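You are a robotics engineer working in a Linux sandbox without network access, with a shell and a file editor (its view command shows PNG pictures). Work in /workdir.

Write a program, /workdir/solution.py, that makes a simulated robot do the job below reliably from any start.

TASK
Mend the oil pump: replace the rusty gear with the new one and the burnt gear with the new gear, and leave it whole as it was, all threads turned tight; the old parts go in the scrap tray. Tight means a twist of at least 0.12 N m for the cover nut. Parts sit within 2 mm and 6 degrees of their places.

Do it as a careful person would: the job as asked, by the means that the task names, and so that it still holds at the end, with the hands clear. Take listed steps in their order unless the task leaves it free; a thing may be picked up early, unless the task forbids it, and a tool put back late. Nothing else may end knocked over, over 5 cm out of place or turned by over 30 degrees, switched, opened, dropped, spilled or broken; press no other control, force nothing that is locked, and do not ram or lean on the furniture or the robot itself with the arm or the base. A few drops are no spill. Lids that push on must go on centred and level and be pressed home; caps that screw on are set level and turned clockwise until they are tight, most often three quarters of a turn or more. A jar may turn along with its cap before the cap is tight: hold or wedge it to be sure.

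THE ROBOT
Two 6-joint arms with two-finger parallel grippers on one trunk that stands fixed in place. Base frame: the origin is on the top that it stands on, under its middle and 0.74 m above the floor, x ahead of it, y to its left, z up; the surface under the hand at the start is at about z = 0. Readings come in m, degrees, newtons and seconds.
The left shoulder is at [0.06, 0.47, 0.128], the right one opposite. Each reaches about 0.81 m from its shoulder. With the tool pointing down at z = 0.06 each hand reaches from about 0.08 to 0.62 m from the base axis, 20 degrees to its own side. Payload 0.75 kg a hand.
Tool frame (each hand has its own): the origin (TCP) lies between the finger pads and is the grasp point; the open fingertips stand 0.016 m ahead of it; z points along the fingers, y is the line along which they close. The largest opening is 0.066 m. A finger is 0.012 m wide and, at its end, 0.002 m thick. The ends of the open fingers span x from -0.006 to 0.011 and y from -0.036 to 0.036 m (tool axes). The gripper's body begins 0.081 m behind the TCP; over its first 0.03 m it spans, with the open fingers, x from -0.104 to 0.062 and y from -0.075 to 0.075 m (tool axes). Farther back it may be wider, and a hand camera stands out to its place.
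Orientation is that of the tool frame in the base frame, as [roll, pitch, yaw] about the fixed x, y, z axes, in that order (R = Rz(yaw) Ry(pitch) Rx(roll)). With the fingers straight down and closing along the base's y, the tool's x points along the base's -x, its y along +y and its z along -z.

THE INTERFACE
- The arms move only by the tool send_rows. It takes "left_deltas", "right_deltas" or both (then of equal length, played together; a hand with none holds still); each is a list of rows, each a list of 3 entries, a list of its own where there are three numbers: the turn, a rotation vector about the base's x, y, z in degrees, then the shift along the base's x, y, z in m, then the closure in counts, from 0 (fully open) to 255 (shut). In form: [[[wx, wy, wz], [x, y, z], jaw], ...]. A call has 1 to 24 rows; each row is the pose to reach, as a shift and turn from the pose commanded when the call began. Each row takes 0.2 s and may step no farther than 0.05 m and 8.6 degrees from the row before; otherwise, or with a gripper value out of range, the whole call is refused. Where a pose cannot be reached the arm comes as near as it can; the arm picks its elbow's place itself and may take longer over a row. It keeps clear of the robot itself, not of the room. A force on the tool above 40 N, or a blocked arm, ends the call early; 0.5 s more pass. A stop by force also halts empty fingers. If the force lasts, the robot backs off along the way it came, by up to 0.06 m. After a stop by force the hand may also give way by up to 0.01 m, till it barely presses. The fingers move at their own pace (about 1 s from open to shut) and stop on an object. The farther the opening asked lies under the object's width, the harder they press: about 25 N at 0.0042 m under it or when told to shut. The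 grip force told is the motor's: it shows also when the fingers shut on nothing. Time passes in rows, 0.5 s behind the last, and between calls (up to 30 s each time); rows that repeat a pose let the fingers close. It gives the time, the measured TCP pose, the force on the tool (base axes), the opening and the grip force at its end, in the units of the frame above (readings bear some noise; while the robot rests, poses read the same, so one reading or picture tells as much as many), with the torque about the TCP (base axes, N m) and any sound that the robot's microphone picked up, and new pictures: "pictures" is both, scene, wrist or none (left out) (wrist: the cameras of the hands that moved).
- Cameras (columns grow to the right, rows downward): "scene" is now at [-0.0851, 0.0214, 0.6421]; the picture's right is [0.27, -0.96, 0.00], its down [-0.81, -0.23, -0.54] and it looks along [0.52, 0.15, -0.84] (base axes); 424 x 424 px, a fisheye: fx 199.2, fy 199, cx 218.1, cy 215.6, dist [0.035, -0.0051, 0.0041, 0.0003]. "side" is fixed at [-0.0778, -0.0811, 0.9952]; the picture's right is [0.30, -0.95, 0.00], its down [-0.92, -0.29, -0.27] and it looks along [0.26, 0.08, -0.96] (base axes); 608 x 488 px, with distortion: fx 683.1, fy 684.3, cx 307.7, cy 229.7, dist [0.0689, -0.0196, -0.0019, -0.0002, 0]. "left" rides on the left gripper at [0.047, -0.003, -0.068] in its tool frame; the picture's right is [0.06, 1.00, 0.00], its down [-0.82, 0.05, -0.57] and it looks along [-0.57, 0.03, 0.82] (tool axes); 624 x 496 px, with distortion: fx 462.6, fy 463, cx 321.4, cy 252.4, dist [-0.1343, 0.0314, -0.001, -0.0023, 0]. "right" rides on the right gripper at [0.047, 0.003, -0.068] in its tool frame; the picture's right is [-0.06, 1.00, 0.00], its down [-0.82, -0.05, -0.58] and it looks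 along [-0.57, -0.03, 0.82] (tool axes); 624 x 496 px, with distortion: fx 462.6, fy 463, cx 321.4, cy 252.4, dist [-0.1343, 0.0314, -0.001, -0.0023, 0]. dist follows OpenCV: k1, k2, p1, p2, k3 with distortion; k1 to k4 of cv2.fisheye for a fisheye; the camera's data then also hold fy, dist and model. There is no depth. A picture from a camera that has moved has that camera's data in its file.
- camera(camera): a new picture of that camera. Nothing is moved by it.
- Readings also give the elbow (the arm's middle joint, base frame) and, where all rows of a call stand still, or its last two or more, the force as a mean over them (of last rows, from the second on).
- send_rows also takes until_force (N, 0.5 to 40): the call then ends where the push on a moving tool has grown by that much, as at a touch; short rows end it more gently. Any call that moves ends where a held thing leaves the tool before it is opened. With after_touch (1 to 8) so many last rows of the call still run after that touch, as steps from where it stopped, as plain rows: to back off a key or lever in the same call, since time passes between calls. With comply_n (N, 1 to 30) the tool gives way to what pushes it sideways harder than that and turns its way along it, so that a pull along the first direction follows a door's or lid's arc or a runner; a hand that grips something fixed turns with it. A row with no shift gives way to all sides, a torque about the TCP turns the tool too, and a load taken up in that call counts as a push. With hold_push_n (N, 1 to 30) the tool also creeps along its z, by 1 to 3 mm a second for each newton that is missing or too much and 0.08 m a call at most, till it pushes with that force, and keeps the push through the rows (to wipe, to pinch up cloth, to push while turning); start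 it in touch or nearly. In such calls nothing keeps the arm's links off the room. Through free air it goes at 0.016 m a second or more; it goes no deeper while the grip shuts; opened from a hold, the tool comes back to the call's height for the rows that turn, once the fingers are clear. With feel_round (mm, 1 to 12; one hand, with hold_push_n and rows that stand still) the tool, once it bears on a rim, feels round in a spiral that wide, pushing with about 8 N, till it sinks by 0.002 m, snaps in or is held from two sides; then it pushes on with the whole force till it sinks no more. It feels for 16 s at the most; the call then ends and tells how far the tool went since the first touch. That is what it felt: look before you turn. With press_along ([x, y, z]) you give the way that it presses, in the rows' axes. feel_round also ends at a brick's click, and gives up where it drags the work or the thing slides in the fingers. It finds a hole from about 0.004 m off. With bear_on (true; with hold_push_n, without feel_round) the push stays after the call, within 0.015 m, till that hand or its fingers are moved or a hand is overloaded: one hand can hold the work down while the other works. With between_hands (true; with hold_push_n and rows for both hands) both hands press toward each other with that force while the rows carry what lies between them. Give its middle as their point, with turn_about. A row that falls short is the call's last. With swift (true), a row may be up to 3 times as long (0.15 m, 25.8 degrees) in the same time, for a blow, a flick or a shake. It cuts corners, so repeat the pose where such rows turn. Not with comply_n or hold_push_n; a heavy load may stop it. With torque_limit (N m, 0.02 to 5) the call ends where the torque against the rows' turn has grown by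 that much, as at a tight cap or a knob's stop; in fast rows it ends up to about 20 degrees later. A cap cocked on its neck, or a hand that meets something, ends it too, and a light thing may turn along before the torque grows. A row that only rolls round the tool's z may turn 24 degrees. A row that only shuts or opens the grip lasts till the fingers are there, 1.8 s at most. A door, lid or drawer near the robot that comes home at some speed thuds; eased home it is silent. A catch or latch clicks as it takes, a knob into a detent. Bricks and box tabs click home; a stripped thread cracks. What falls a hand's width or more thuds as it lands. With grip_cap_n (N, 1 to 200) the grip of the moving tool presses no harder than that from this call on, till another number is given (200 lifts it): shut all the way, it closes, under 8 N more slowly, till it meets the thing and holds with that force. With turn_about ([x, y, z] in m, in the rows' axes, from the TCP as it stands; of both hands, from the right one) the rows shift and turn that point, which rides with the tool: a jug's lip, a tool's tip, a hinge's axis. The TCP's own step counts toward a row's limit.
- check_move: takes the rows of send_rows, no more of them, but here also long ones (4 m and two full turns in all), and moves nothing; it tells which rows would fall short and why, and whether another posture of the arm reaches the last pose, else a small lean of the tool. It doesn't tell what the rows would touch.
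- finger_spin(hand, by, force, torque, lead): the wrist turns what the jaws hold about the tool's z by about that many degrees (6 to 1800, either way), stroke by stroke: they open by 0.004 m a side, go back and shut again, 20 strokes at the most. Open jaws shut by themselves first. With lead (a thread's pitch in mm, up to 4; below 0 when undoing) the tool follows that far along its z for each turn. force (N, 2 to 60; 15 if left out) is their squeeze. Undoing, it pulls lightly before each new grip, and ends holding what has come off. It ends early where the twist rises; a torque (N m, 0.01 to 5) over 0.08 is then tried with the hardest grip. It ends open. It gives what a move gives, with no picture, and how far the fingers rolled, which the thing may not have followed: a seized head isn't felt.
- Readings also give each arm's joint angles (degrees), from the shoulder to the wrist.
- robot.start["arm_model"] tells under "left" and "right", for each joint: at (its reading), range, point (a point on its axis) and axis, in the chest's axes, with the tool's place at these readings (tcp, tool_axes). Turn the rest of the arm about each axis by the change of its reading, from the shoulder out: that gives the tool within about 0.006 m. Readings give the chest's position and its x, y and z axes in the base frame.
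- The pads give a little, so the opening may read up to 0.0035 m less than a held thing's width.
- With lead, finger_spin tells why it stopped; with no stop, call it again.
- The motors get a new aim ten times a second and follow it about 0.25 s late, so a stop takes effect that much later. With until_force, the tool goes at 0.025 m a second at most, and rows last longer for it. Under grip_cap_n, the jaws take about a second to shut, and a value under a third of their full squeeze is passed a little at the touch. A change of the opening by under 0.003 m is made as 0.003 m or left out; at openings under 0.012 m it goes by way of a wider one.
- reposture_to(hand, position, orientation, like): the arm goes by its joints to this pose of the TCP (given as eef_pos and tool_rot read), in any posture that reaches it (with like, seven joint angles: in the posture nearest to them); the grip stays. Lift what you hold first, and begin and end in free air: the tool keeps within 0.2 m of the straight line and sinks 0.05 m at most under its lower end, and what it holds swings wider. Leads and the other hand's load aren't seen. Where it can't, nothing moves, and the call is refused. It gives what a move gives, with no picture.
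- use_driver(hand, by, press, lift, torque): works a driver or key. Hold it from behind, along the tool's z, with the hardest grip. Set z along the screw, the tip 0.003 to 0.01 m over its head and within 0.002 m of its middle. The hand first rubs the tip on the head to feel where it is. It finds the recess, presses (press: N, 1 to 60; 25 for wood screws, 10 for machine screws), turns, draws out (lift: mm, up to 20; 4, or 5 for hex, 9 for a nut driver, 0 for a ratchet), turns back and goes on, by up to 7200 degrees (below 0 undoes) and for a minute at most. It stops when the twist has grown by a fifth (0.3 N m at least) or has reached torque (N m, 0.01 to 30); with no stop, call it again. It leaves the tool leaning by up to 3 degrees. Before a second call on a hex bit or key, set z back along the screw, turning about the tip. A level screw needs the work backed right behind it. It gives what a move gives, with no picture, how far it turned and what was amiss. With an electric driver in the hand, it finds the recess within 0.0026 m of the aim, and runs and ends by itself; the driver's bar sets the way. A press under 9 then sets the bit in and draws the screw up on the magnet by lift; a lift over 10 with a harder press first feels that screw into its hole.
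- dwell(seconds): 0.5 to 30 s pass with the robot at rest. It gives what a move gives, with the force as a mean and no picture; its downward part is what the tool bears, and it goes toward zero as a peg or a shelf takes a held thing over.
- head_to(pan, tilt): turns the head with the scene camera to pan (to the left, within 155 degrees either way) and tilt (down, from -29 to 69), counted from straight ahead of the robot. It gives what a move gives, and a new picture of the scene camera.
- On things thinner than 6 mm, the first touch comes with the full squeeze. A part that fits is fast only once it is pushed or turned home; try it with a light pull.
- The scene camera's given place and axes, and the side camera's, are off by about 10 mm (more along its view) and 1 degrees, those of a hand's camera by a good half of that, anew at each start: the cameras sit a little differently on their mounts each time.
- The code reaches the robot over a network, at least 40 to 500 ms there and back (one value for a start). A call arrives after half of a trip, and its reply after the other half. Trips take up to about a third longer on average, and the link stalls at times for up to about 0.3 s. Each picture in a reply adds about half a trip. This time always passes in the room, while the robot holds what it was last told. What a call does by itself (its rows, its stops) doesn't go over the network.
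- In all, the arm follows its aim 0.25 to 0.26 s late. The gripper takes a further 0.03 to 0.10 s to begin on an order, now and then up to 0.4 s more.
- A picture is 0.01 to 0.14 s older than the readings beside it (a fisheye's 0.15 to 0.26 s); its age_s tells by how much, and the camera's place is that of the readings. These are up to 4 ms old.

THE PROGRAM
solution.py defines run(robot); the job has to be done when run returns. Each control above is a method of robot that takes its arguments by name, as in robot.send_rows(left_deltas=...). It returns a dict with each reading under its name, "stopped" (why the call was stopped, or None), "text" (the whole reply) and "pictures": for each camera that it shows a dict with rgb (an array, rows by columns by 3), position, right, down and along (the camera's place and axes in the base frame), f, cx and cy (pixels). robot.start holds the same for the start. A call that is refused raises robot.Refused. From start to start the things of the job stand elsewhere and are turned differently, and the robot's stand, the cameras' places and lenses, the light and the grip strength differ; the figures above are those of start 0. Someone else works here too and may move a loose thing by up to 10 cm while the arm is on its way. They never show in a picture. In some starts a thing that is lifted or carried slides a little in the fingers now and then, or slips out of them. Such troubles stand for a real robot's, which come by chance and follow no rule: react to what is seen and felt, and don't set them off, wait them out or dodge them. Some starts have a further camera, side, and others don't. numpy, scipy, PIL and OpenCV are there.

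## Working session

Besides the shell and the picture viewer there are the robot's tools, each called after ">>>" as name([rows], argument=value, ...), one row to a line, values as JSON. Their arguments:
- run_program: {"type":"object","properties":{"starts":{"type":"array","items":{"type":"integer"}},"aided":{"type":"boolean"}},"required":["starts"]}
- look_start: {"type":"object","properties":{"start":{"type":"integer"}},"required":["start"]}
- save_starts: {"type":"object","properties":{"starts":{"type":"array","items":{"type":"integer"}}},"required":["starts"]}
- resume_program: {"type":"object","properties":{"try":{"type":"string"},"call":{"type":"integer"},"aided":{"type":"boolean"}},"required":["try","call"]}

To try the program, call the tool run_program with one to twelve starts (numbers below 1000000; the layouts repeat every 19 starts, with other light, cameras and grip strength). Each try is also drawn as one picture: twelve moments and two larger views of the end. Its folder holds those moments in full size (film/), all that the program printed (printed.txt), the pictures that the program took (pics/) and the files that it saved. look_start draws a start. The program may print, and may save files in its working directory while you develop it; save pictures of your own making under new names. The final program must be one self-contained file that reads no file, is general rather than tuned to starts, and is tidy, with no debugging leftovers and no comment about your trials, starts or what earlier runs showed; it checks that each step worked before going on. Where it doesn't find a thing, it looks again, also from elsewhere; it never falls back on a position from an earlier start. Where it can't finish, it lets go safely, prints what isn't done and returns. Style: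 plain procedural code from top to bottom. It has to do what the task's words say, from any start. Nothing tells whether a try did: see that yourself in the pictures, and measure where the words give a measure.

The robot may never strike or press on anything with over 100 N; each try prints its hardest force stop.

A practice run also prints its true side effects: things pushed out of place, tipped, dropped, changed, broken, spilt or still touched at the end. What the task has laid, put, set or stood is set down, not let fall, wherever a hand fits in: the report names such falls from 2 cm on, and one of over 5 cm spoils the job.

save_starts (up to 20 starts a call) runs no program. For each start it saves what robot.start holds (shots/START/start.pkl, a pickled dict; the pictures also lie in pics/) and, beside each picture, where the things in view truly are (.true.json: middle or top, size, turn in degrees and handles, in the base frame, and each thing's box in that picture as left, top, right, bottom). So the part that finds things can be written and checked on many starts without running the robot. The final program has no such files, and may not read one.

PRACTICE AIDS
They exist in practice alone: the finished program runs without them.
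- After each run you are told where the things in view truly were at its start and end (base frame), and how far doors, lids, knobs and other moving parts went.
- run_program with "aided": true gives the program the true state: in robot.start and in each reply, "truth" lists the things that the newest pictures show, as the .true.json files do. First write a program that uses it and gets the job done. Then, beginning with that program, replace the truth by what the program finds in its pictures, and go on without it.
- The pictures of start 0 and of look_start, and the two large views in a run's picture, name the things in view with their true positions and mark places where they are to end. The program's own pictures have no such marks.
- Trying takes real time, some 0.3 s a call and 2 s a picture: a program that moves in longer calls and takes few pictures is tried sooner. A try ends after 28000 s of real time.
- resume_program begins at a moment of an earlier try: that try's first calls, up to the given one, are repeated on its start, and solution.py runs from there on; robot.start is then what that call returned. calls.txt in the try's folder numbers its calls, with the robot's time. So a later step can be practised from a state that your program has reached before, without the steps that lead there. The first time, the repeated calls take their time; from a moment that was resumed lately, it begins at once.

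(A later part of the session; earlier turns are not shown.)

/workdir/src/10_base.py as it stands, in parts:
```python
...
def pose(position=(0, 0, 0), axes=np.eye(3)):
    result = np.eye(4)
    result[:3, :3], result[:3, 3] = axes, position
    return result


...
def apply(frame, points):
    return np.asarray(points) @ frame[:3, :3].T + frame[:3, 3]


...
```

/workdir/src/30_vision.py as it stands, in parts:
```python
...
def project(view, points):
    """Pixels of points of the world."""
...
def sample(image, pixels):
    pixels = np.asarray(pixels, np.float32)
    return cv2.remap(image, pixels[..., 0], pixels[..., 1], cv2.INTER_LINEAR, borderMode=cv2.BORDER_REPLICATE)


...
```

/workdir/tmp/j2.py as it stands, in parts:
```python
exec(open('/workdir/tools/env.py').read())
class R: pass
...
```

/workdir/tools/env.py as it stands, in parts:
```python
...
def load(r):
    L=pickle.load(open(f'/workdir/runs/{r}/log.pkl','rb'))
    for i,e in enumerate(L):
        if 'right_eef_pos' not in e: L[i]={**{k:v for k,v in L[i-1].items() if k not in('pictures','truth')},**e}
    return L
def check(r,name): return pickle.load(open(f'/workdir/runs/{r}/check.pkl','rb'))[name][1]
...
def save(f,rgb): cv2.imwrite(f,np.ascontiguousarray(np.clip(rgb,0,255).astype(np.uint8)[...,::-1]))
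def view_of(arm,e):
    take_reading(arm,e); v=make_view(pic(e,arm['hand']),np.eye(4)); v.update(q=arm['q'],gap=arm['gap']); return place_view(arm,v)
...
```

```bash
cd /workdir && cat src/dev.py exp/common.py exp/e3.py exp/e4.py exp/e6.py exp/e8.py exp/e9.py
```

```text
# ================= dev only
import pickle, os, traceback
np.set_printoptions(precision=2, suppress=True, linewidth=220)
LOG = []
CALLS = [0]
def trace(*a):
    s = ' '.join(('%.3f' % x) if isinstance(x, (float, np.floating)) else str(x) for x in a)
    print('[%d|%d]' % (CALLS[0], len(LOG) - 1), s)
class Proxy:
    def __init__(s, r):
        s._r = r; s.start = r.start; s.Refused = r.Refused; s._log('start', {}, r.start)
    def _log(s, name, k, d):
        e = {a: b for a, b in d.items() if a != 'pictures'}
        e['pictures'] = {c: {**{a: b for a, b in p.items() if a != 'rgb'}, 'png': cv2.imencode('.jpg', p['rgb'], [cv2.IMWRITE_JPEG_QUALITY, 97, cv2.IMWRITE_JPEG_SAMPLING_FACTOR, cv2.IMWRITE_JPEG_SAMPLING_FACTOR_444])[1]} for c, p in (d.get('pictures') or {}).items()}
        e['tag'] = name; e['args'] = k; e['call'] = CALLS[0]; LOG.append(e)
    def __getattr__(s, name):
        def f(**k):
            d = getattr(s._r, name)(**k); CALLS[0] += 1; s._log(name, k, d); return d
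        return f
CHECK = {}
def strip(x):
    if isinstance(x, dict): return {k: strip(v) for k, v in x.items() if k not in ('robot', 'pictures', 'rgb', 'smooth', 'layers', 'hidden')}
    if isinstance(x, list): return [strip(v) for v in x]
    return x.copy() if isinstance(x, np.ndarray) else x
def checkpoint(name, job):
    CHECK[name] = (CALLS[0], strip(job)); trace('CHECKPOINT', name)
def restore(robot):
    CALLS[0], job = pickle.loads(__import__('base64').b64decode(STATE))
    job['arm']['robot'] = robot
    if 'rest' not in job['arm']: job['arm']['rest'] = job['arm']['aim'] - job['arm']['q'] - job['arm']['slack']
    take_reading(job['arm'], robot.start); return job
def state(arm, tag=''):
    r = arm['reply']; h = arm['hand']; t = tool_at(arm)
    trace(tag, 'tip', apply(t, TIP * Z) * 1e3, 'yaw %.1f tilt %.1f' % (hand_yaw(t) / DEG, 180 - tilt_of(t) / DEG), 'gap %.1f' % (arm['gap'] * 1e3), r[h + '_grip_force'], 'F', r[h + '_ft_force'], 'Mz', r[h + '_moment'][2], r['stopped'])
def extra(arm):
    keep = [l for l in arm['reply']['text'].split('\n') if not l.startswith(('left', 'right_', 'chest', 'head', 't:', 'right joints'))]
    trace('TEXT', ' / '.join(keep))
def run(robot):
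    robot = Proxy(robot)
    try: main(robot)
    except Exception: traceback.print_exc(file=__import__('sys').stdout)
    finally:
        pickle.dump(LOG, open('log.pkl', 'wb')); pickle.dump(CHECK, open('check.pkl', 'wb'))
def tr(arm,name):
    return [(t['centre'],t['yaw'],t['tilt']) for t in arm['reply'].get('truth',[]) if name in t['name'] and 'centre' in t]
def tip_pose(p,z,yaw=0,dx=0): return hand_pose(np.array((p[0],p[1],z+TIP))+dx*heading(yaw),yaw)
S6=np.array([1e3,1e3,1e3,57.3,57.3,57.3])
def roll(arm, angle, **options):
    count = int(abs(angle) / (22 * DEG)) + 1
    return send(arm, [arm["aim"] - np.r_[np.zeros(5), angle * (k + 1) / count] for k in range(count)], **options)
def tr(arm,name):
    return [(t['centre'],t['yaw'],t['tilt']) for t in arm['reply'].get('truth',[]) if t['name']==name]
def tip_pose(p,z,yaw=0): return hand_pose((p[0],p[1],z+TIP),yaw)
def put(arm,p,z):
    glide(arm,tip_pose(p,0.11)); go(arm,tip_pose(p,z+0.01)); settle(arm,tip_pose(p,z-0.001),1*MM,tries=4); state(arm,'put')
    set_gap(arm,arm['gap']+12*MM); look(arm); glide(arm,tip_pose(p,0.11))
def main(robot):
    job=restore(robot); arm=job['arm']; pump=job['pump']
    spots=[(0.20,-0.14),(0.16,-0.14),(0.12,-0.14)]
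    put(arm,spots[2],0.003)
    for k in (0,1):
        s=apply(pump,np.r_[STUDS[k],0]); z=0.0605
        set_gap(arm,24*MM)
        glide(arm,tip_pose(s,0.11)); go(arm,tip_pose(s,0.078),0.8*MM)
        settle(arm,tip_pose(s,0.069),0.8*MM,tries=4); settle(arm,tip_pose(s,z),0.8*MM,tries=6)
        for i in range(26):
            set_gap(arm,0)
            roll(arm,120*DEG)
            if i>15:
                z0=tool_at(arm)[2,3]; base=arm['aim']
                up=joints_near(arm,shifted(tool_at(arm),5*MM*Z),arm['q'])
                send(arm,[aim_for(arm,up)]*2); state(arm,'pull %d'%i)
                if tool_at(arm)[2,3]-z0>2.5*MM: break
                send(arm,[base])
            set_gap(arm,24*MM)
            roll(arm,-120*DEG)
            z+=0.417*MM
            settle(arm,tip_pose(s,z),1*MM,tries=4)
        glide(arm,shifted(tool_at(arm),0.04*Z)); look(arm); trace(tr(arm,'cover nut'))
        put(arm,spots[k],0.004)
    checkpoint('nutsoff',job)
    c=pump[:3,3]
    set_gap(arm,FULL_GAP)
    for yaw, back, height, lean in ((0, 40, 150, 0),(0,10,110,0),(90,10,120,0),(-60,20,120,0)):
        glide(arm,hand_pose(c - back * MM * heading(yaw * DEG) + height * MM * Z, yaw * DEG, lean * DEG)); look(arm)
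    set_gap(arm,40*MM)
    glide(arm,tip_pose(c,0.09,90*DEG)); go(arm,tip_pose(c,0.075,90*DEG),0.8*MM);go(arm,tip_pose(c,0.059,90*DEG),0.8*MM); look(arm)
    set_gap(arm,0); state(arm,'cover gripped'); look(arm)
    checkpoint('covergrip',job)
    for z in (0.062,0.065,0.068,0.072,0.076,0.08,0.09,0.11):
        settle(arm,tip_pose(c,z,90*DEG),0.8*MM,tries=3); state(arm,'lift'); look(arm); trace(tr(arm,'pump cover'))
    p=(0.14,-0.26)
    glide(arm,tip_pose(p,0.11,90*DEG)); look(arm); glide(arm,tip_pose(p,0.03,90*DEG))
    for z in np.arange(0.024,0.007,-0.003):
        settle(arm,tip_pose(p,z,90*DEG),1*MM,tries=2); state(arm,'lower')
    set_gap(arm,40*MM); look(arm); trace(tr(arm,'pump cover')); glide(arm,tip_pose(p,0.12,90*DEG)); set_gap(arm,FULL_GAP)
    checkpoint('open',job)
    for yaw, back, height, lean in ((0, 40, 150, 0),(0,10,110,0),(0,0,90,0),(45,10,110,0),(90,10,110,0),(135,10,110,0),(180,10,110,0),(90,0,100,25),(-60,20,110,0),(-90,0,100,0),(0,0,100,-20)):
        g=hand_pose(c - back * MM * heading(yaw * DEG) + height * MM * Z, yaw * DEG, lean * DEG)
        if joints_for(arm,g) is None: continue
        glide(arm,g); look(arm)
    trace(arm['reply']['truth'])
def tr(arm,name):
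    return [(t['centre'],t['yaw'],t['tilt']) for t in arm['reply'].get('truth',[]) if name in t['name'] and 'centre' in t]
def tip_pose(p,z,yaw=0,dx=0): return hand_pose(np.array((p[0],p[1],z+TIP))+dx*heading(yaw),yaw)
def main(robot):
    job=restore(robot); arm=job['arm']; pump=job['pump']; c=pump[:3,3]
    for k,(y,p) in enumerate(((0.0182,(0.17,0.21)),(-0.0182,(0.19,0.16)))):
        s=apply(pump,[0,y,0]); Y9=90*DEG
        set_gap(arm,26*MM)
        glide(arm,tip_pose(s,0.11,Y9,0.0025)); go(arm,tip_pose(s,0.074,Y9,0.0025),0.8*MM); go(arm,tip_pose(s,0.052,Y9,0.0025),0.8*MM); look(arm)
        set_gap(arm,0); state(arm,'grip'); look(arm)
        for z in (0.058,0.066,0.074,0.082,0.09):
            glide(arm,tip_pose(s,z,Y9,0.0025)); state(arm,'lift')
        glide(arm,tip_pose(s,0.125,Y9,0.0025)); look(arm); trace(tr(arm,'t gear'),tr(arm,'y gear'))
        yaw=np.arctan2(p[1]+0.47,p[0]-0.06)
        glide(arm,hand_pose((p[0],p[1],0.13),yaw,39*DEG)); look(arm); trace(tr(arm,'t gear'),tr(arm,'y gear'))
        for z in (0.07,0.055,0.05,0.047,0.044,0.041):
            glide(arm,hand_pose((p[0],p[1],z),yaw,39*DEG)); look(arm); state(arm,'lower %.3f'%z); trace(tr(arm,'t gear'),tr(arm,'y gear'))
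        set_gap(arm,30*MM); look(arm); trace(tr(arm,'t gear'),tr(arm,'y gear'))
        glide(arm,shifted(tool_at(arm),-0.03*tool_at(arm)[:3,2]+0.02*Z)); glide(arm,hand_pose((p[0],p[1],0.13),yaw,39*DEG)); look(arm); trace(tr(arm,'t gear'),tr(arm,'y gear'))
    set_gap(arm,FULL_GAP)
    for yaw, back, height, lean in ((0,10,110,0),(0,0,90,0),(90,10,110,0),(0,0,100,-25),(90,-10,100,-25),(-60,20,110,0)):
        g=hand_pose(c - back * MM * heading(yaw * DEG) + height * MM * Z, yaw * DEG, lean * DEG)
        if joints_for(arm,g) is None: continue
        glide(arm,g); look(arm)
    for c in (np.array((0.374,-0.214,0)),np.array((0.14,-0.26,0)),np.array((0.16,-0.14,0))):
      for yaw, back, height, lean in ((0,20,150,0),(0,0,85,0),(60,0,85,0),(120,0,85,0),(60,0,85,25),(0,0,85,-25)):
        g=hand_pose(c - back * MM * heading(yaw * DEG) + height * MM * Z, yaw * DEG, lean * DEG)
        if joints_for(arm,g) is None: continue
        glide(arm,g); look(arm)
    checkpoint('empty',job)
def dive(arm,goal,hover,point,within=0.45*MM):
    up=raised(arm,goal,hover); n=CALLS[0]
    go(arm,shifted(up,0.008*Z)); settle(arm,up); m=CALLS[0]; pinpoint(arm,up,point,within); trace('pin',m-n,CALLS[0]-m,miss_at(arm,up,point)*1e3)
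    sink(arm,(tool_at(arm)@np.r_[point,1])[2]-apply(goal,point)[2]); trace('sunk',miss_at(arm,goal,point)*1e3,difference(goal,tool_at(arm))[3:]/DEG,arm['reply']['right_ft_force'])
def main(robot):
    job=restore(robot); arm=job['arm']; pump=job['pump']
    for g,place in ((flat_pose(0.3745,-0.2073,0,-9*DEG),flat_pose(0,0.0182,0.016,18*DEG)),(flat_pose(0.266,-0.363,0,9*DEG),flat_pose(0,-0.0182,0.016,0))):
        set_gap(arm,FULL_GAP)
        glide(arm,tip_pose(tool_at(arm)[:3,3],0.10,0));glide(arm,tip_pose(g[:3,3],0.10,0)); go(arm,tip_pose(g[:3,3],0.075,0)); v=look(arm)
        g=shifted(g,slide(v,gear_shape,g,40)); g[2,3]=0
        f=fit([v],gear_shape,g,[.003,.003,.0002,.002,.002,.2]); g=f['pose']; trace('gear',g[:3,3]*1e3,yaw_of(g)/DEG,f['share'],tr(arm,'new'))
        set_gap(arm,30*MM)
        dive(arm,tip_pose(g[:3,3],0.037,0,0.0025),0.018,TIP*Z,0.7*MM)
        set_gap(arm,0); state(arm,'grip'); held=inverse(tool_at(arm))@g
        glide(arm,shifted(tool_at(arm),0.08*Z))
        for k in range(2):
            v=look(arm); f=fit([v],gear_shape,v['tool']@held,[.002]*3+[.05]*3); trace('held',difference(f['pose'],v['tool']@held)*S6,f['share'],f['count'],tr(arm,'new'))
            goal=min(((pump@place@flat_pose(0,0,0,k*TOOTH))@inverse(held) for k in range(10)),key=lambda t:abs(hand_yaw(t)-0))
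            glide(arm,shifted(goal,0.06*Z))
        dive(arm,shifted(goal,0.016*Z),0.007,apply(held,0.012*Z)); look(arm)
        for z in (0.012,0.008,0.004,0.0,-0.002):
            t=shifted(goal,z*Z); send(arm,[aim_for(arm,joints_near(arm,t,arm['q']))]); trace(z,miss_at(arm,t,held[:3,3])*1e3,arm['reply']['right_ft_force'])
        look(arm); trace(tr(arm,'new'))
        set_gap(arm,24*MM); glide(arm,shifted(tool_at(arm),0.04*Z)); look(arm); trace(tr(arm,'new'))
    checkpoint('gearsin',job)
    g=flat_pose(0.14,-0.26,0,0)
    set_gap(arm,FULL_GAP); glide(arm,tip_pose(g[:3,3],0.10,0)); v=look(arm)
    f=fit([v],cover_shape,g,[.003,.003,.0002,.002,.002,.2]); g=f['pose']; trace('cover',g[:3,3]*1e3,yaw_of(g)/DEG,f['share'])
    set_gap(arm,40*MM)
    dive(arm,tip_pose(g[:3,3],0.011,yaw_of(g)+90*DEG,0.0),0.018,TIP*Z,0.7*MM)
    set_gap(arm,0); state(arm,'grip'); held=inverse(tool_at(arm))@g
    glide(arm,shifted(tool_at(arm),0.10*Z))
    for k in range(2):
        v=look(arm); f=fit([v],cover_shape,v['tool']@held,[.002]*3+[.05]*3); trace('held',difference(f['pose'],v['tool']@held)*S6,f['share'],f['count'],tr(arm,'pump'))
        held=inverse(v['tool'])@f['pose']
        goal=pump@flat_pose(0,0,COVER_FOOT)@inverse(held)
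        glide(arm,shifted(goal,0.05*Z))
    checkpoint('coverheld',dict(job,held=held))
    dive(arm,shifted(goal,0.014*Z),0.009,held[:3,3]); look(arm)
    for z in (0.010,0.006,0.003,0.0,-0.002):
        t=shifted(goal,z*Z); send(arm,[aim_for(arm,joints_near(arm,t,arm['q']))]); trace(z,miss_at(arm,t,held[:3,3])*1e3,arm['reply']['right_ft_force'])
    look(arm); trace(tr(arm,'pump'))
    set_gap(arm,36*MM); glide(arm,shifted(tool_at(arm),0.04*Z)); look(arm); trace(tr(arm,'pump'))
    checkpoint('coveron',job)
def dive(arm,goal,hover,point,within=0.45*MM):
    up=raised(arm,goal,hover); n=CALLS[0]
    go(arm,shifted(up,0.008*Z)); settle(arm,up); m=CALLS[0]; pinpoint(arm,up,point,within); trace('pin',m-n,CALLS[0]-m,miss_at(arm,up,point)*1e3)
    sink(arm,(tool_at(arm)@np.r_[point,1])[2]-apply(goal,point)[2]); trace('sunk',miss_at(arm,goal,point)*1e3,difference(goal,tool_at(arm))[3:]/DEG,arm['reply']['right_ft_force'])
def main(robot):
    job=restore(robot); arm=job['arm']; pump=job['pump']; held=job['held']
    goal=pump@flat_pose(*STUDS[2],0.0637,60*DEG)@inverse(held); s=apply(pump,np.r_[STUDS[2],0])
    dive(arm,goal,0.005,held[:3,3]); look(arm); trace(tr(arm,'nut'))
    sink(arm,0.004);look(arm); trace('push',miss_at(arm,goal,held[:3,3])*1e3,arm['reply']['right_ft_force'],tr(arm,'nut'))
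    roll(arm,-120*DEG); state(arm,'first')
    for i in range(1,25):
        relax(arm); set_gap(arm,24*MM); roll(arm,120*DEG); n=CALLS[0]
        settle(arm,tip_pose(s,0.0637+0.005-i*0.417*MM,60*DEG),1.5*MM); state(arm,'open %d %d'%(i,CALLS[0]-n)); relax(arm)
        set_gap(arm,0)
        if i<17: roll(arm,-120*DEG); state(arm,'rolled'); continue
        if i==17: checkpoint('near',job)
        for k in range(24):
            roll(arm,-5*DEG); r=arm['reply']
            if k%6==5 or r['right_moment'][2]>0.09: trace(i,k,'yaw',hand_yaw(tool_at(arm))/DEG,'lag',slack(arm)[5]/DEG,'Mz',r['right_moment'][2],'gap',arm['gap']*1e3,r['right_grip_force'])
            if r['right_moment'][2]>0.4 or arm['gap']>0.0148: break
        else: continue
        look(arm); trace(tr(arm,'nut')); extra(arm)
        break
    relax(arm); set_gap(arm,24*MM); look(arm); trace(tr(arm,'nut')); glide(arm,shifted(tool_at(arm),0.05*Z))
def polar(angle,r,z,lean):
    return hand_pose(np.array([0.06,-0.47,z])+r*heading(angle*DEG),angle*DEG,lean*DEG)
def main(robot):
    arm=make_arm(robot,'right'); left=make_arm(robot,'left')
    T=robot.start['truth']
    c=[t for t in T if t['name']=='pump cover'][0]['centre']
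    p=tool_at(left)[:3,3]; glide(left,hand_pose((p[0],max(p[1],0.1),0.31),0)); glide(left,hand_pose((0.25,0.45,0.31),0)); take_reading(arm,left['reply'])
    p=tool_at(arm)[:3,3]; glide(arm,hand_pose((p[0]-0.03,p[1]-0.04,0.31),0))
    for a,r,l in ((75,0.41,5),(72,0.36,-20),(50,0.40,-5),(25,0.40,-10),(0,0.36,-15),(0,0.2,-25),(35,0.2,-25),(65,0.2,-25),(95,0.2,-25)):
        g=polar(a,r,0.31,l)
        if joints_for(arm,g) is None: trace('unreach',a,r,l); continue
        glide(arm,g); look(arm); trace('survey',a,r,l)
    glide(arm,hand_pose((max(c[0]-0.05,0.12),-0.15,0.3),0))
    c=(max(c[0],0.2),c[1]) 
    arm["pump_sights"], arm["finger_sights"] = [], []
    go(arm, hand_pose((max(c[0] - 0.09,0.12), c[1]-0.02, 0.21), 0, -15*DEG), 5 * MM)
    for gap in (40 * MM, FULL_GAP):
        set_gap(arm, gap); view = look(arm); measure_fingers(arm, view)
    arm["mount"] = inverse(arm["finger_sights"][-1]["pose"])
    found = spot_pump(place_view(arm, view)); note_pump(arm, view, found)
    pump = calibrate(arm, found["pose"])
    for yaw, back, height, lean in ((0, 10, 150, 0), (30, 10, 160, 0), (70, 30, 150, 0), (90, 10, 140, 12),(55, 0, 140, 15), (0, 0, 140, -12), (-35, 0, 150, 0), (-55, 0, 160, 0)):
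        goal = hand_pose(pump[:3, 3] - back * MM * heading(yaw * DEG) + height * MM * Z, yaw * DEG, lean * DEG)
        if joints_for(arm, goal) is None: continue
        glide(arm, goal); view = look(arm)
        start = shifted(pump, slide(view, closed_pump_shape, pump, 20))
        found = fit([view], closed_pump_shape, pump, [0.01] * 3 + [0.05] * 3, (10, 6, 4, 3), start)
        trace("calib", yaw, difference(found["pose"], pump) * S6, found["share"], found["count"])
        if found["share"] > 0.65 and found["count"] > 70:
            note_pump(arm, view, found); pump = calibrate(arm, pump)
    trace("calibrated", np.degrees(arm["offsets"]), arm["rise"], arm["mount"][:3, 3] * 1e3, pump[:2, 3], yaw_of(pump) / DEG, arm["misfit"])
    job=dict(arm=arm,pump=pump,truth=T); checkpoint('cal',job)
    sh=np.array([0.06,-0.47,0]); c=np.array([t for t in T if t['name']=='pump cover'][0]['centre'])-[0.006,0,0]
    fix=pump@inverse(flat_pose(c[0],c[1]))
    glide(arm,hand_pose((0.18,-0.22,0.2),45*DEG))
    for t in T:
        if t['name']!='new gear': continue
        g=apply(fix,t['centre']); g[2]=0; a0=np.arctan2(*(g-sh)[1::-1])
        if g[0]<0.12: a0=10*DEG if g[1]>-0.25 else a0
        for dy,back,h,lean in ((0,40,170,0),(0,10,100,0),(0,0,110,-25))+(((-50,10,110,0),(-100,10,110,0),(110,10,110,0),(170,10,110,0),(-50,10,110,20)) if t['tilt']>5 else ()):
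            y=a0+dy*DEG; goal=hand_pose(g-back*MM*heading(y)+h*MM*Z,y,lean*DEG)
            if joints_for(arm,goal) is None or (g[0]>0.36 and g[1]>-0.26 and dy>100): continue
            glide(arm,goal); look(arm); trace('gear',g,t['tilt'],t['yaw'])
        glide(arm,hand_pose((0.2,-0.27,0.2),45*DEG))
    if c[0]>0.25:
        for pos,y,l in (((0.2,-0.25,0.15),128,35),((0.2,-0.25,0.3),128,60),((0.3,0,0.2),180,30),((0.15,-0.05,0.25),0,30),((0.15,-0.05,0.25),30,40),((0.25,0.1,0.25),90,60)):
            goal=hand_pose(pos,y*DEG,l*DEG)
            if joints_for(arm,goal) is None: continue
            glide(arm,goal); look(arm); trace('misc',pos)
```

```bash
cd /workdir && cat tools/env.py tools/lm.py tools/build.py tools/table.py; python3 tools/table.py $(seq 0 18) | head -150
```

```text
# dev: exec the src parts into this namespace, helpers for offline work on logs
import glob,pickle,sys
exec(''.join(open(f).read() for f in sorted(glob.glob('/workdir/src/[0-9]*.py'))))
np.set_printoptions(precision=2,suppress=True,linewidth=220)
def trace(*a): print(*[('%.3f'%x) if isinstance(x,(float,np.floating)) else x for x in a])
def state(*a): pass
def checkpoint(*a): pass
def load(r):
    L=pickle.load(open(f'/workdir/runs/{r}/log.pkl','rb'))
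    for i,e in enumerate(L):
        if 'right_eef_pos' not in e: L[i]={**{k:v for k,v in L[i-1].items() if k not in('pictures','truth')},**e}
    return L
def check(r,name): return pickle.load(open(f'/workdir/runs/{r}/check.pkl','rb'))[name][1]
def pic(e,c='right'):
    p=dict(e['pictures'][c]); p['rgb']=cv2.imdecode(p['png'],1); return p
def save(f,rgb): cv2.imwrite(f,np.ascontiguousarray(np.clip(rgb,0,255).astype(np.uint8)[...,::-1]))
def view_of(arm,e):
    take_reading(arm,e); v=make_view(pic(e,arm['hand']),np.eye(4)); v.update(q=arm['q'],gap=arm['gap']); return place_view(arm,v)
def montage(T,cols,f='/workdir/tmp/a.png',sc=1):
    T=[cv2.resize(t,None,fx=sc,fy=sc,interpolation=cv2.INTER_AREA if sc<1 else cv2.INTER_CUBIC) for t in T]
    h=max(t.shape[0] for t in T);w=max(t.shape[1] for t in T)
    W=np.zeros((h*((len(T)+cols-1)//cols),w*cols,3),np.uint8)
    for k,t in enumerate(T): W[h*(k//cols):h*(k//cols)+t.shape[0],w*(k%cols):w*(k%cols)+t.shape[1]]=np.clip(t,0,255)
    save(f,W)
def ortho(v,frame,z,x0,x1,y0,y1,res):
    Xg,Yg=np.meshgrid(np.arange(x1,x0,-res),np.arange(y1,y0,-res),indexing='ij')
    return sample(v['rgb'],project(v,apply(frame,np.stack([Xg,Yg,np.full_like(Xg,z)],-1))))
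def overlay(v,shape,frame,sc=2,im=None):
    if im is None: im=cv2.resize(v['rgb'],None,fx=sc,fy=sc,interpolation=cv2.INTER_CUBIC)
    for p in edge_profiles(v,shape,frame,2)[1]: cv2.circle(im,tuple(((p+.5)*sc-.5).round().astype(int)),1,(0,255,0),-1)
    return im
import sys; sys.path.insert(0,'/workdir/tools')
from an import *
# lm.py run cols scale idx|tag ...
r,cols,sc=sys.argv[1],int(sys.argv[2]),float(sys.argv[3])
L=load(r); sel=[]
for a in sys.argv[4:]:
    if a.isdigit(): sel.append(int(a))
    elif ':' in a: sel+=[i for i in range(*map(int,a.split(':'))) if i<len(L) and L[i]['pictures']]
    else: sel+=[i for i,e in enumerate(L) if e['tag']==a and e['pictures']]
T=[]
for i in sel:
    for c in L[i]['pictures']:
        im=cv2.resize(img(L[i],c)['rgb'],None,fx=sc,fy=sc,interpolation=cv2.INTER_AREA if sc<1 else cv2.INTER_CUBIC)
        cv2.putText(im,f"{i} {L[i]['tag']}",(3,im.shape[0]-5),0,0.45,(255,255,0),1); T.append(im)
h=max(t.shape[0] for t in T);w=max(t.shape[1] for t in T)
W=np.zeros((h*((len(T)+cols-1)//cols),w*cols,3),np.uint8)
for k,t in enumerate(T): W[h*(k//cols):h*(k//cols)+t.shape[0],w*(k%cols):w*(k%cols)+t.shape[1]]=t
save('/workdir/tmp/a.png',W)
# build.py exp/x.py [run checkpoint]   -> solution.py (dev build)
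import sys,glob,pickle,base64
s=''.join(open(f).read() for f in sorted(glob.glob('/workdir/src/[0-9]*.py')))
s=s.replace('\ndef run(robot):','\ndef run_final(robot):')
s+=open('/workdir/src/dev.py').read()+open('/workdir/exp/common.py').read()+open(sys.argv[1]).read()
if len(sys.argv)>2:
    c=pickle.load(open(f'/workdir/runs/{sys.argv[2]}/check.pkl','rb'))[sys.argv[3]]
    s+='\nSTATE=%r\n'%base64.b64encode(pickle.dumps(c)); print('resume call',c[0])
open('/workdir/solution.py','w').write(s); compile(s,'solution.py','exec')
import json,glob,sys,pickle
for s in map(int,sys.argv[1:]):
    seen={}
    for f in sorted(glob.glob(f'shots/{s}/pics/*.true.json')):
        for t in json.load(open(f))['things']:
            if 'centre' in t: seen[(t['name'],tuple(t['centre']))]=t
    d=pickle.load(open(f'shots/{s}/start.pkl','rb'))
    o=[]
    for (n,c),t in sorted(seen.items()):
        if n=='cover nut': continue
        o.append(f"{n.replace('pump ','').replace('scrap ','').replace('gear rack','rack')}({c[0]:.3f},{c[1]:.3f},y{t['yaw']:.0f}"+(f",T{t['tilt']}" if t['tilt']>2 else '')+")")
    print(s,' '.join(o), 'side' in d['pictures'], d['head pan, tilt'], d['left_eef_pos'], d['right_eef_pos'])
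0 rack(0.344,-0.240,y-90) leaflet(0.513,0.060,y-95) new gear(0.151,-0.031,y170) new gear(0.433,-0.229,y92,T128) cover(0.286,-0.020,y-90) tray(0.248,0.192,y-53) spanner(0.550,-0.420,y-30) True [15.9, 57.3] [0.3268, 0.1309, 0.2363] [0.3256, -0.1351, 0.2363]
1 rack(0.295,-0.190,y-90) leaflet(0.495,-0.024,y-88) new gear(0.148,-0.071,y-86) new gear(0.155,-0.152,y172) cover(0.236,0.030,y-90) tray(0.157,0.250,y-117) spanner(0.500,-0.370,y-30) True [25.3, 44.5] [0.3056, 0.1772, 0.2367] [0.3471, -0.0651, 0.2353]
2 rack(0.295,-0.240,y-90) leaflet(0.483,0.081,y-91) new gear(0.267,-0.372,y-173) new gear(0.379,-0.220,y-47) cover(0.236,-0.020,y-90) tray(0.193,0.185,y-69) spanner(0.500,-0.420,y-30) True [-7.5, 51.3] [0.3507, 0.0419, 0.2354] [0.2777, -0.2194, 0.3232]
3 rack(0.245,-0.290,y-90) leaflet(0.447,0.055,y-97) new gear(0.177,-0.242,y-94) new gear(0.212,-0.419,y168) cover(0.186,-0.070,y-90) tray(0.213,0.152,y-84) spanner(0.450,-0.470,y-30) True [-21.4, 68.8] [0.3502, 0.0436, 0.2349] [0.3032, -0.2883, 0.3277]
4 rack(0.295,-0.290,y-90) leaflet(0.483,-0.029,y-96) new gear(0.102,-0.188,y59) new gear(0.206,-0.408,y-166) cover(0.236,-0.070,y-90) tray(0.276,0.170,y-80) spanner(0.500,-0.470,y-30) True [-20.7, 52.1] [0.2871, 0.0259, 0.2356] [0.3013, -0.2907, 0.3478]
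5 rack(0.295,-0.290,y-90) leaflet(0.472,-0.001,y-84) new gear(0.149,-0.127,y156) new gear(0.472,-0.271,y108) cover(0.236,-0.070,y-90) tray(0.176,0.165,y-115) spanner(0.500,-0.470,y-30) True [21.5, 46.2] [0.3436, 0.079, 0.2352] [0.3214, -0.2675, 0.3027]
6 rack(0.195,-0.290,y-90) leaflet(0.366,-0.044,y-88) new gear(0.079,-0.203,y-137) new gear(0.267,-0.335,y-165) cover(0.136,-0.070,y-90) tray(0.106,0.203,y-100) spanner(0.400,-0.470,y-30) True [-16.1, 68.8] [0.3004, 0.4697, 0.3121] [0.3588, -0.3797, 0.3165]
7 rack(0.345,-0.240,y-90) leaflet(0.538,0.065,y-79) new gear(0.169,-0.224,y-173) new gear(0.529,-0.205,y162) cover(0.286,-0.020,y-90) tray(0.259,0.198,y-55) True [28.2, 68.8] [0.3392, 0.0972, 0.2359] [0.299, -0.1884, 0.2841]
8 rack(0.245,-0.290,y-90) leaflet(0.431,-0.170,y-97) new gear(0.078,-0.342,y-149) new gear(0.160,-0.298,y150) cover(0.186,-0.070,y-90) tray(0.198,0.153,y-104) spanner(0.450,-0.470,y-30) True [-18.0, 68.8] [0.3957, 0.4696, 0.2034] [0.3954, -0.4709, 0.2029]
9 rack(0.395,-0.290,y-90) leaflet(0.619,-0.042,y-89) new gear(0.121,-0.111,y-49) new gear(0.296,-0.277,y179) cover(0.336,-0.070,y-90) tray(0.320,0.170,y-54) True [-11.9, 58.6] [0.344, 0.0771, 0.2355] [0.3049, -0.1776, 0.2372]
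10 rack(0.295,-0.290,y-90) leaflet(0.508,-0.017,y-94) new gear(0.063,-0.120,y162) new gear(0.467,-0.298,y169) cover(0.236,-0.070,y-90) tray(0.278,0.182,y-104) spanner(0.500,-0.470,y-30) True [-14.5, 58.6] [0.3469, 0.0613, 0.2355] [0.2924, -0.1981, 0.2745]
11 rack(0.245,-0.240,y-90) leaflet(0.383,0.070,y-84) new gear(0.171,-0.221,y122) new gear(0.362,-0.227,y-136) cover(0.186,-0.020,y-90) tray(0.093,0.220,y-68) spanner(0.450,-0.420,y-30) True [-14.8, 61.3] [0.3461, 0.0681, 0.235] [0.3065, -0.1749, 0.2724]
12 rack(0.295,-0.262,y-106) leaflet(0.472,0.101,y-82) new gear(0.104,-0.035,y-123) new gear(0.226,-0.318,y83,T39) cover(0.236,-0.020,y-90) tray(0.142,0.170,y-73) spanner(0.500,-0.420,y-30) True [-22.7, 58.8] [0.2775, 0.0787, 0.2805] [0.3514, -0.2247, 0.2371]
13 rack(0.245,-0.290,y-90) leaflet(0.448,-0.141,y-98) new gear(0.110,-0.321,y19) new gear(0.162,-0.172,y-114) cover(0.186,-0.070,y-90) tray(0.060,0.172,y-69) spanner(0.450,-0.470,y-30) True [-14.7, 59.2] [0.3505, 0.0422, 0.2354] [0.282, -0.3096, 0.3578]
14 rack(0.168,-0.282,y-99) leaflet(0.500,-0.056,y-92) new gear(0.108,-0.198,y-103,T90) new gear(0.338,-0.268,y-116) cover(0.236,-0.070,y-90) tray(0.275,0.179,y-63) spanner(0.500,-0.470,y-30) True [-3.3, 68.8] [0.3434, 0.0779, 0.2356] [0.3402, -0.2418, 0.2371]
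15 rack(0.195,-0.290,y-90) leaflet(0.401,-0.030,y-94) new gear(0.084,-0.224,y117) new gear(0.231,-0.153,y126) cover(0.136,-0.070,y-90) spanner(0.400,-0.470,y-30) True [3.2, 68.8] [0.3954, 0.4698, 0.2036] [0.301, -0.3484, 0.3507]
16 rack(0.245,-0.290,y-90) leaflet(0.449,-0.060,y-96) new gear(0.098,-0.092,y-19) new gear(0.148,-0.243,y-134) cover(0.186,-0.070,y-90) tray(0.202,0.145,y-120) spanner(0.450,-0.470,y-30) True [-5.1, 61.1] [0.2888, 0.0044, 0.2377] [0.3395, -0.2431, 0.2378]
17 rack(0.245,-0.290,y-90) leaflet(0.440,-0.066,y-95) new gear(0.062,-0.271,y-154) new gear(0.273,-0.177,y63) cover(0.186,-0.070,y-90) tray(0.214,0.208,y-119) spanner(0.450,-0.470,y-30) True [-13.9, 63.2] [0.3965, 0.4699, 0.2825] [0.3135, -0.3347, 0.2865]
18 rack(0.345,-0.240,y-90) leaflet(0.523,-0.061,y-100) new gear(0.244,-0.268,y-101) new gear(0.406,-0.335,y-35) cover(0.286,-0.020,y-90) tray(0.237,0.205,y-69) spanner(0.550,-0.420,y-30) True [-3.6, 68.8] [0.3395, 0.0951, 0.2359] [0.2949, -0.1936, 0.2573]
```

View /workdir/start0/pics/000_side.png

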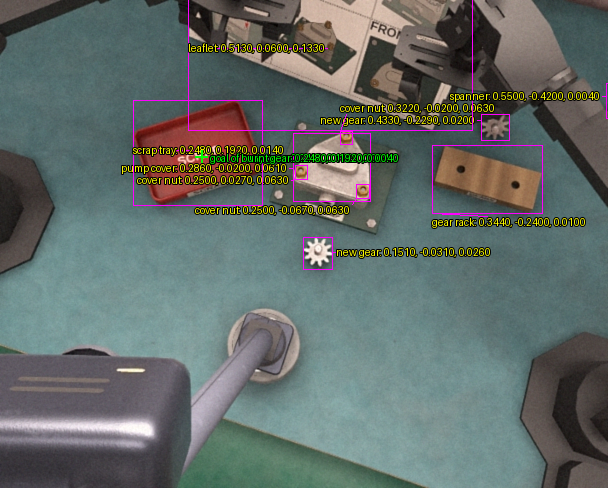

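```bash
cd /workdir && ls runs | tail -20 && cat runs/016_start0/printed.txt | head -70 && python3 tools/lm.py 016_start0 3 0.8 5 7 53:65
```

```text
008_start2
009_start2
010_start2
011_start2
012_start2
012_start5
012_start7
013_start2
014_start2
015_start2
016_start0
016_start11
016_start12
016_start13
016_start14
016_start19
016_start31
016_start33
016_start6
016_start9
[5|5] survey 75 0.410 5
[5|5] unreach 72 0.360 -20
[7|7] survey 50 0.400 -5
[7|7] unreach 25 0.400 -10
[7|7] unreach 0 0.360 -15
[7|7] unreach 0 0.200 -25
[7|7] unreach 35 0.200 -25
[7|7] unreach 65 0.200 -25
[7|7] unreach 95 0.200 -25
[15|15] calib 0 [-0.3   0.05 -1.4  -0.13  0.1   0.02] 0.952 160
[17|17] calib 30 [ 0.65 -0.12 -0.04  0.08 -0.12  0.13] 0.955 190
[19|19] calib 70 [-0.91 -0.08 -0.86  0.1  -0.03  0.01] 0.968 181
[21|21] calib 90 [-0.38  0.26 -0.62 -0.07 -0.08 -0.08] 0.960 143
[23|23] calib 55 [-0.06  0.18  0.15 -0.04  0.12  0.11] 0.908 118
[25|25] calib 0 [-0.25  0.08 -0.08 -0.    0.22  0.07] 0.977 208
[27|27] calib -35 [-0.33 -0.24  0.13 -0.08  0.41 -0.08] 0.947 177
[29|29] calib -55 [-0.43 -0.09  0.11 -0.02  0.4  -0.13] 0.949 167
[29|29] calibrated [ 0.   -0.14  0.47  0.65 -0.01 -0.11] -0.002 [ 49.11   0.41 -70.42] [ 0.28 -0.02] 0.769 0.975
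[29|29] CHECKPOINT cal
[32|32] gear [ 0.15 -0.03  0.  ] 0 170.000
[34|34] gear [ 0.15 -0.03  0.  ] 0 170.000
[36|36] gear [ 0.15 -0.03  0.  ] 0 170.000
[39|39] gear [ 0.43 -0.23  0.  ] 128 92.000
[41|41] gear [ 0.43 -0.23  0.  ] 128 92.000
[43|43] gear [ 0.43 -0.23  0.  ] 128 92.000
[45|45] gear [ 0.43 -0.23  0.  ] 128 92.000
[47|47] gear [ 0.43 -0.23  0.  ] 128 92.000
[49|49] gear [ 0.43 -0.23  0.  ] 128 92.000
[53|53] misc (0.2, -0.25, 0.15)
[55|55] misc (0.2, -0.25, 0.3)
[59|59] misc (0.15, -0.05, 0.25)
[61|61] misc (0.15, -0.05, 0.25)
[64|64] misc (0.25, 0.1, 0.25)
```

View /workdir/tmp/a.png

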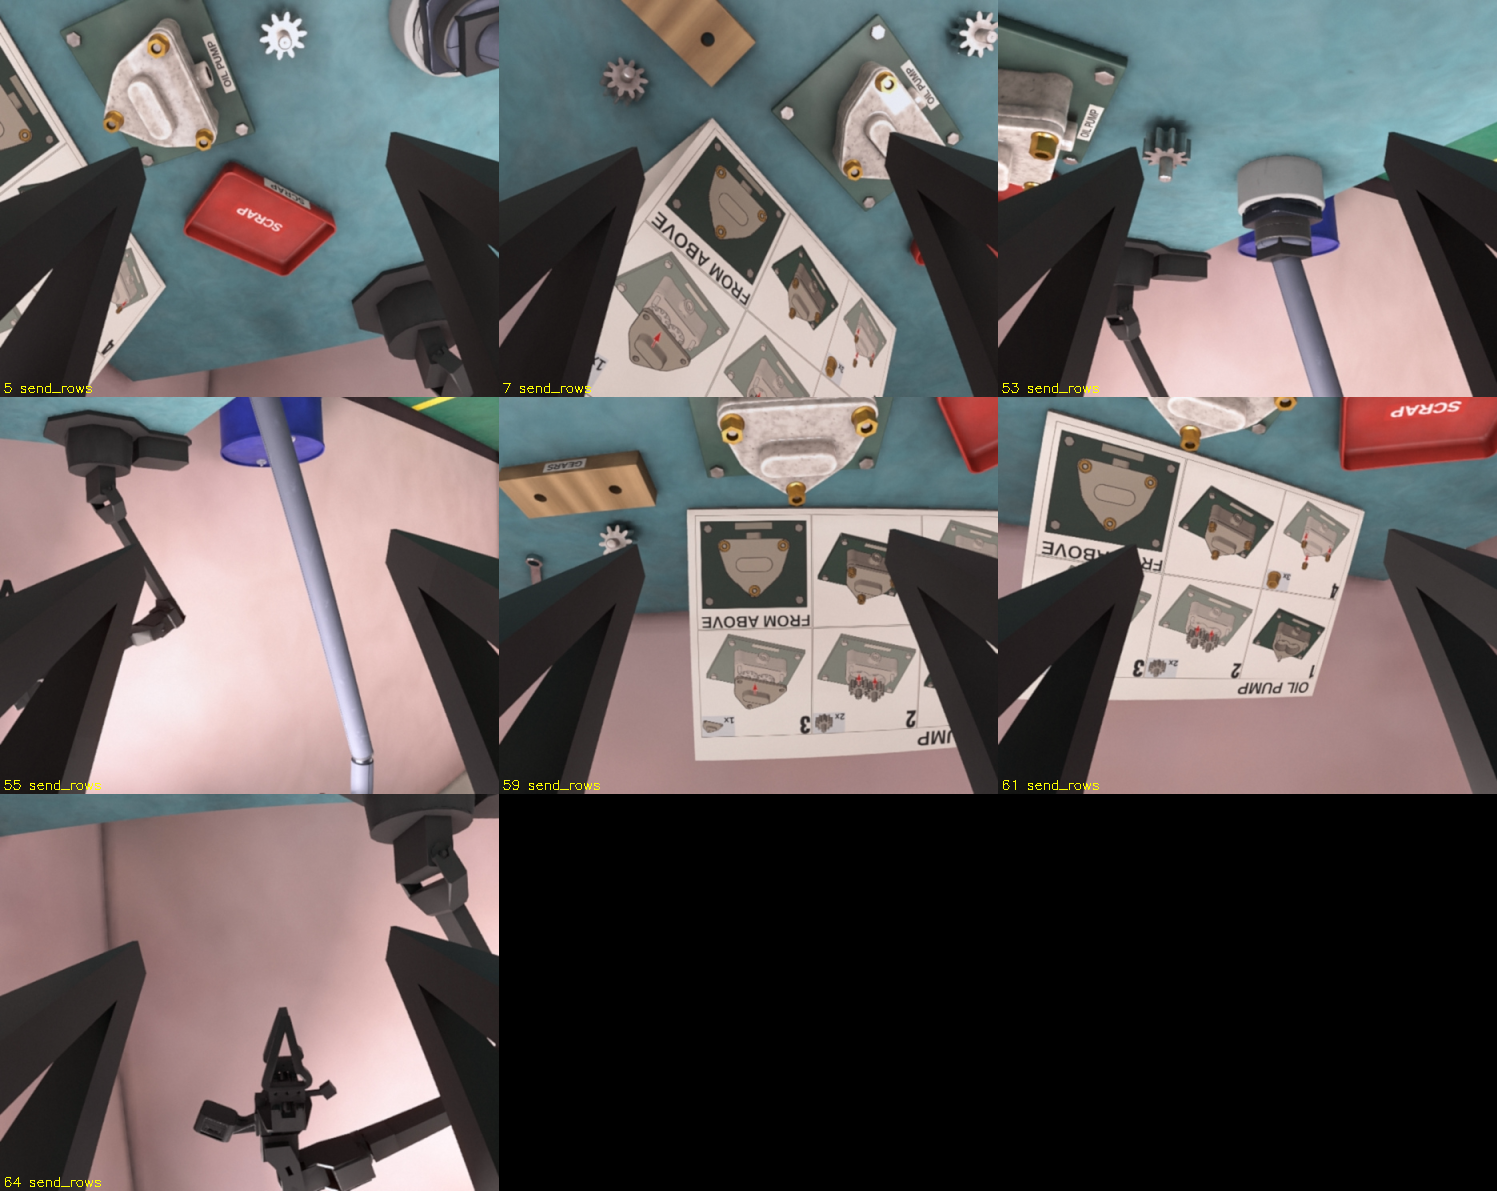

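```bash
cd /workdir && python3 tools/lm.py 016_start0 3 0.8 32:50
```

```text
(no output)
```

View /workdir/tmp/a.png

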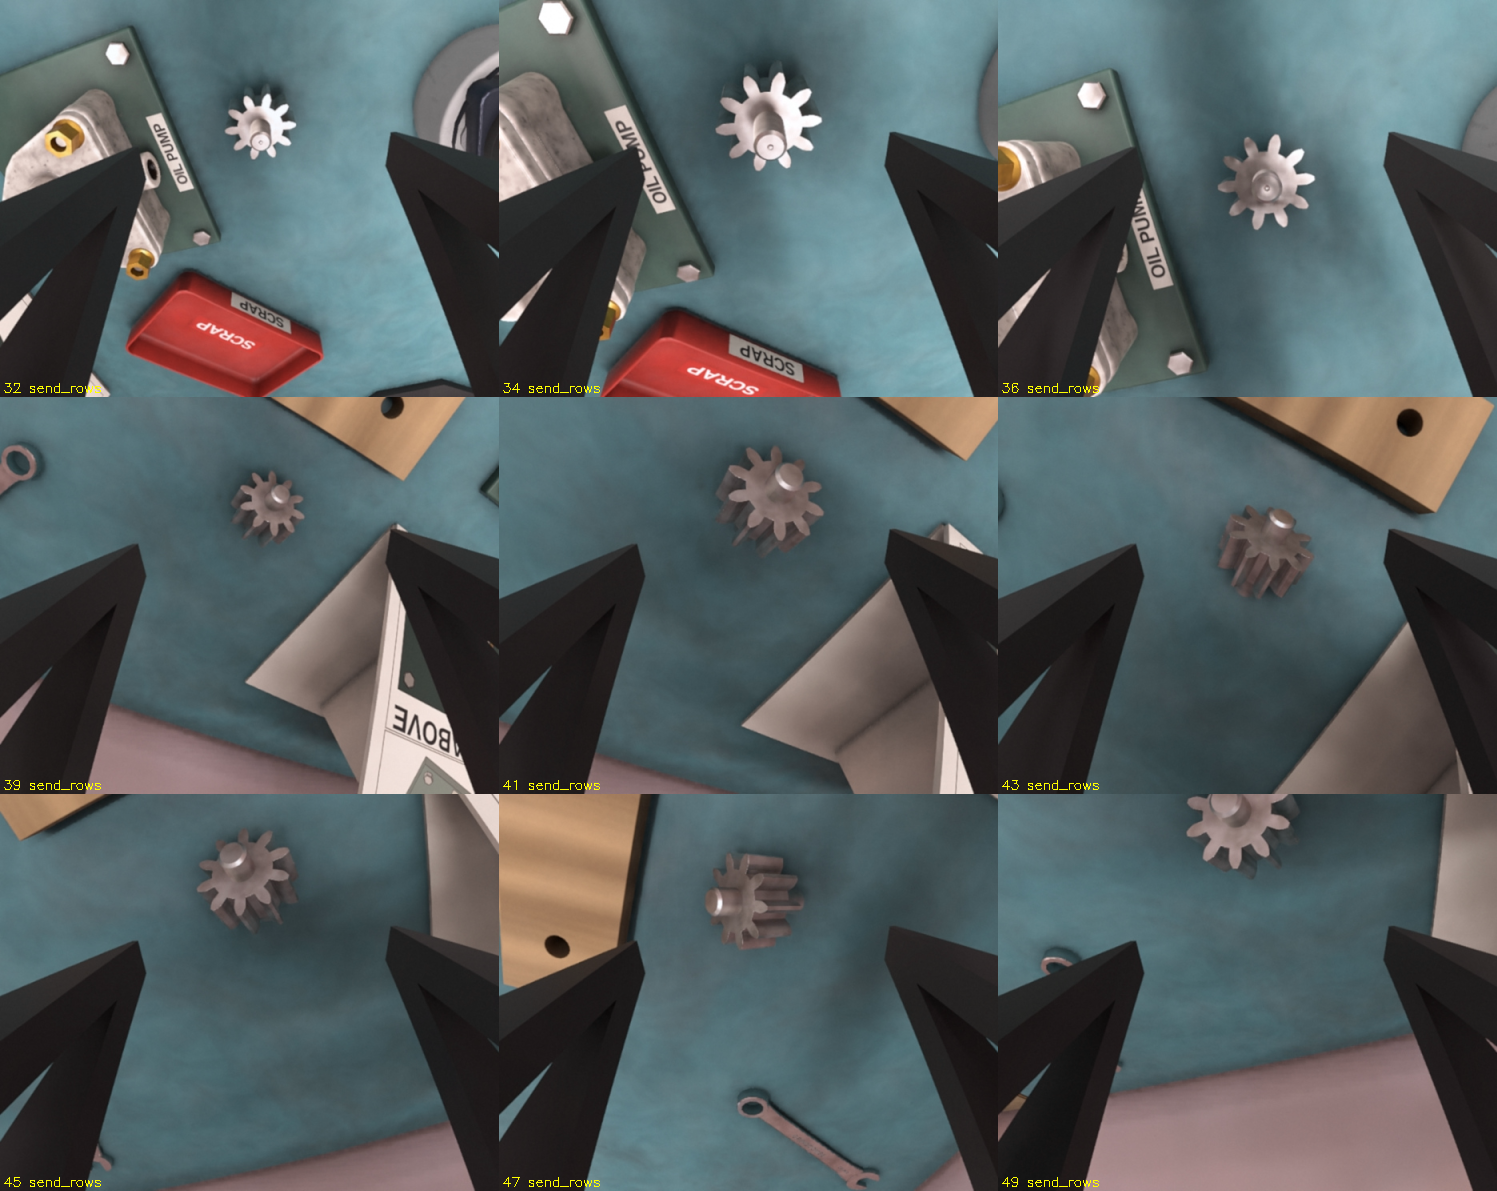

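```bash
cd /workdir && cat > tmp/t1.py <<'E'
exec(open('/workdir/tools/env.py').read())
L=load('016_start0'); job=check('016_start0','cal'); arm=job['arm']
print(np.degrees(arm['limits']).T); print(arm['points']); print(arm['axes']); print(np.degrees(arm['zero'])); print(arm['tool'])
v=view_of(arm,L[64]); e=L[64]
lt=pose(e['left_eef_pos'],Rotation.from_euler('xyz',e['left_tool_rot'],True).as_matrix()); print(lt)
res=0.0005
xs=np.arange(-0.2,0.15,res); zs=np.arange(-0.32,0.05,res)
Xg,Zg=np.meshgrid(xs,zs)
im=sample(v['rgb'],project(v,apply(lt,np.stack([Xg,0*Xg,Zg],-1)))).astype(np.float32)
im=np.clip(255*(im/255)**0.6,0,255).astype(np.uint8).copy()
for x in np.arange(-0.2,0.15,0.02):
    c=int(round((x+0.2)/res)); cv2.line(im,(c,0),(c,im.shape[0]),(0,160,0),1); cv2.putText(im,'%d'%round(x*1e3),(c+1,12),0,0.35,(0,0,255),1)
for z in np.arange(-0.32,0.05,0.02):
    r=int(round((z+0.32)/res)); cv2.line(im,(0,r),(im.shape[1],r),(0,160,0),1); cv2.putText(im,'%d'%round(z*1e3),(1,r-2),0,0.35,(0,0,255),1)
save('/workdir/tmp/a.png',im)
for t in job['truth']: print(t)
E
python3 tmp/t1.py
```

```text
[[-175. -104.    2. -175. -105. -175.]
 [ 175.   70.  178.  175.  126.  175.]]
[[ 0.06 -0.47  0.08]
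 [ 0.06 -0.47  0.13]
 [ 0.14 -0.37  0.4 ]
 [ 0.27 -0.21  0.43]
 [ 0.33 -0.13  0.44]
 [ 0.33 -0.13  0.33]]
[[ 0.    0.    1.  ]
 [-0.78  0.62  0.  ]
 [-0.78  0.62  0.  ]
 [ 0.62  0.78  0.11]
 [-0.78  0.62  0.  ]
 [-0.01 -0.01 -1.  ]]
[51.57 14.48 69.34  0.09 97.18 51.23]
[[-1.   -0.01 -0.01  0.33]
 [-0.01  1.   -0.01 -0.13]
 [ 0.01 -0.01 -1.    0.24]
 [ 0.    0.    0.    1.  ]]
[[-1.   -0.    0.03  0.25]
 [-0.    1.    0.    0.45]
 [-0.03  0.   -1.    0.31]
 [ 0.    0.    0.    1.  ]]
{'name': 'new gear', 'centre': [0.151, -0.031, 0.026], 'size': [0.042, 0.041, 0.052], 'yaw': 170.0, 'tilt': 0, 'foot_top_z': [0.0, 0.052]}
{'name': 'new gear', 'centre': [0.433, -0.229, 0.02], 'size': [0.042, 0.041, 0.052], 'yaw': 92.0, 'tilt': 128, 'foot_top_z': [-0.012, 0.052]}
{'name': 'pump cover', 'centre': [0.286, -0.02, 0.061], 'size': [0.116, 0.094, 0.025], 'yaw': -90.0, 'tilt': 0, 'foot_top_z': [0.048, 0.073]}
{'name': 'cover nut', 'centre': [0.25, 0.027, 0.063], 'size': [0.018, 0.018, 0.013], 'yaw': -90.0, 'tilt': 0, 'foot_top_z': [0.056, 0.069]}
{'name': 'cover nut', 'centre': [0.25, -0.067, 0.063], 'size': [0.018, 0.018, 0.013], 'yaw': -90.0, 'tilt': 0, 'foot_top_z': [0.056, 0.069]}
{'name': 'cover nut', 'centre': [0.322, -0.02, 0.063], 'size': [0.018, 0.018, 0.013], 'yaw': -90.0, 'tilt': 0, 'foot_top_z': [0.056, 0.069]}
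{'name': 'scrap tray', 'top': [0.248, 0.192, 0.004], 'size': [0.156, 0.106], 'yaw': -53.0}
{'name': 'leaflet', 'centre': [0.513, 0.06, 0.133], 'size': [0.42, 0.193, 0.265], 'yaw': -95.0, 'tilt': 0, 'foot_top_z': [0.0, 0.265]}
{'name': 'gear rack', 'centre': [0.344, -0.24, 0.01], 'size': [0.15, 0.06, 0.02], 'yaw': -90.0, 'tilt': 0, 'foot_top_z': [0.0, 0.02]}
{'name': 'scrap tray', 'centre': [0.248, 0.192, 0.014], 'size': [0.17, 0.12, 0.028], 'yaw': -53.0, 'tilt': 0, 'foot_top_z': [0.0, 0.028]}
{'name': 'spanner', 'centre': [0.55, -0.42, 0.004], 'size': [0.184, 0.032, 0.01], 'yaw': -30.0, 'tilt': 1, 'foot_top_z': [-0.002, 0.01], 'handles': [[0.55, -0.421, 0.004]]}
```

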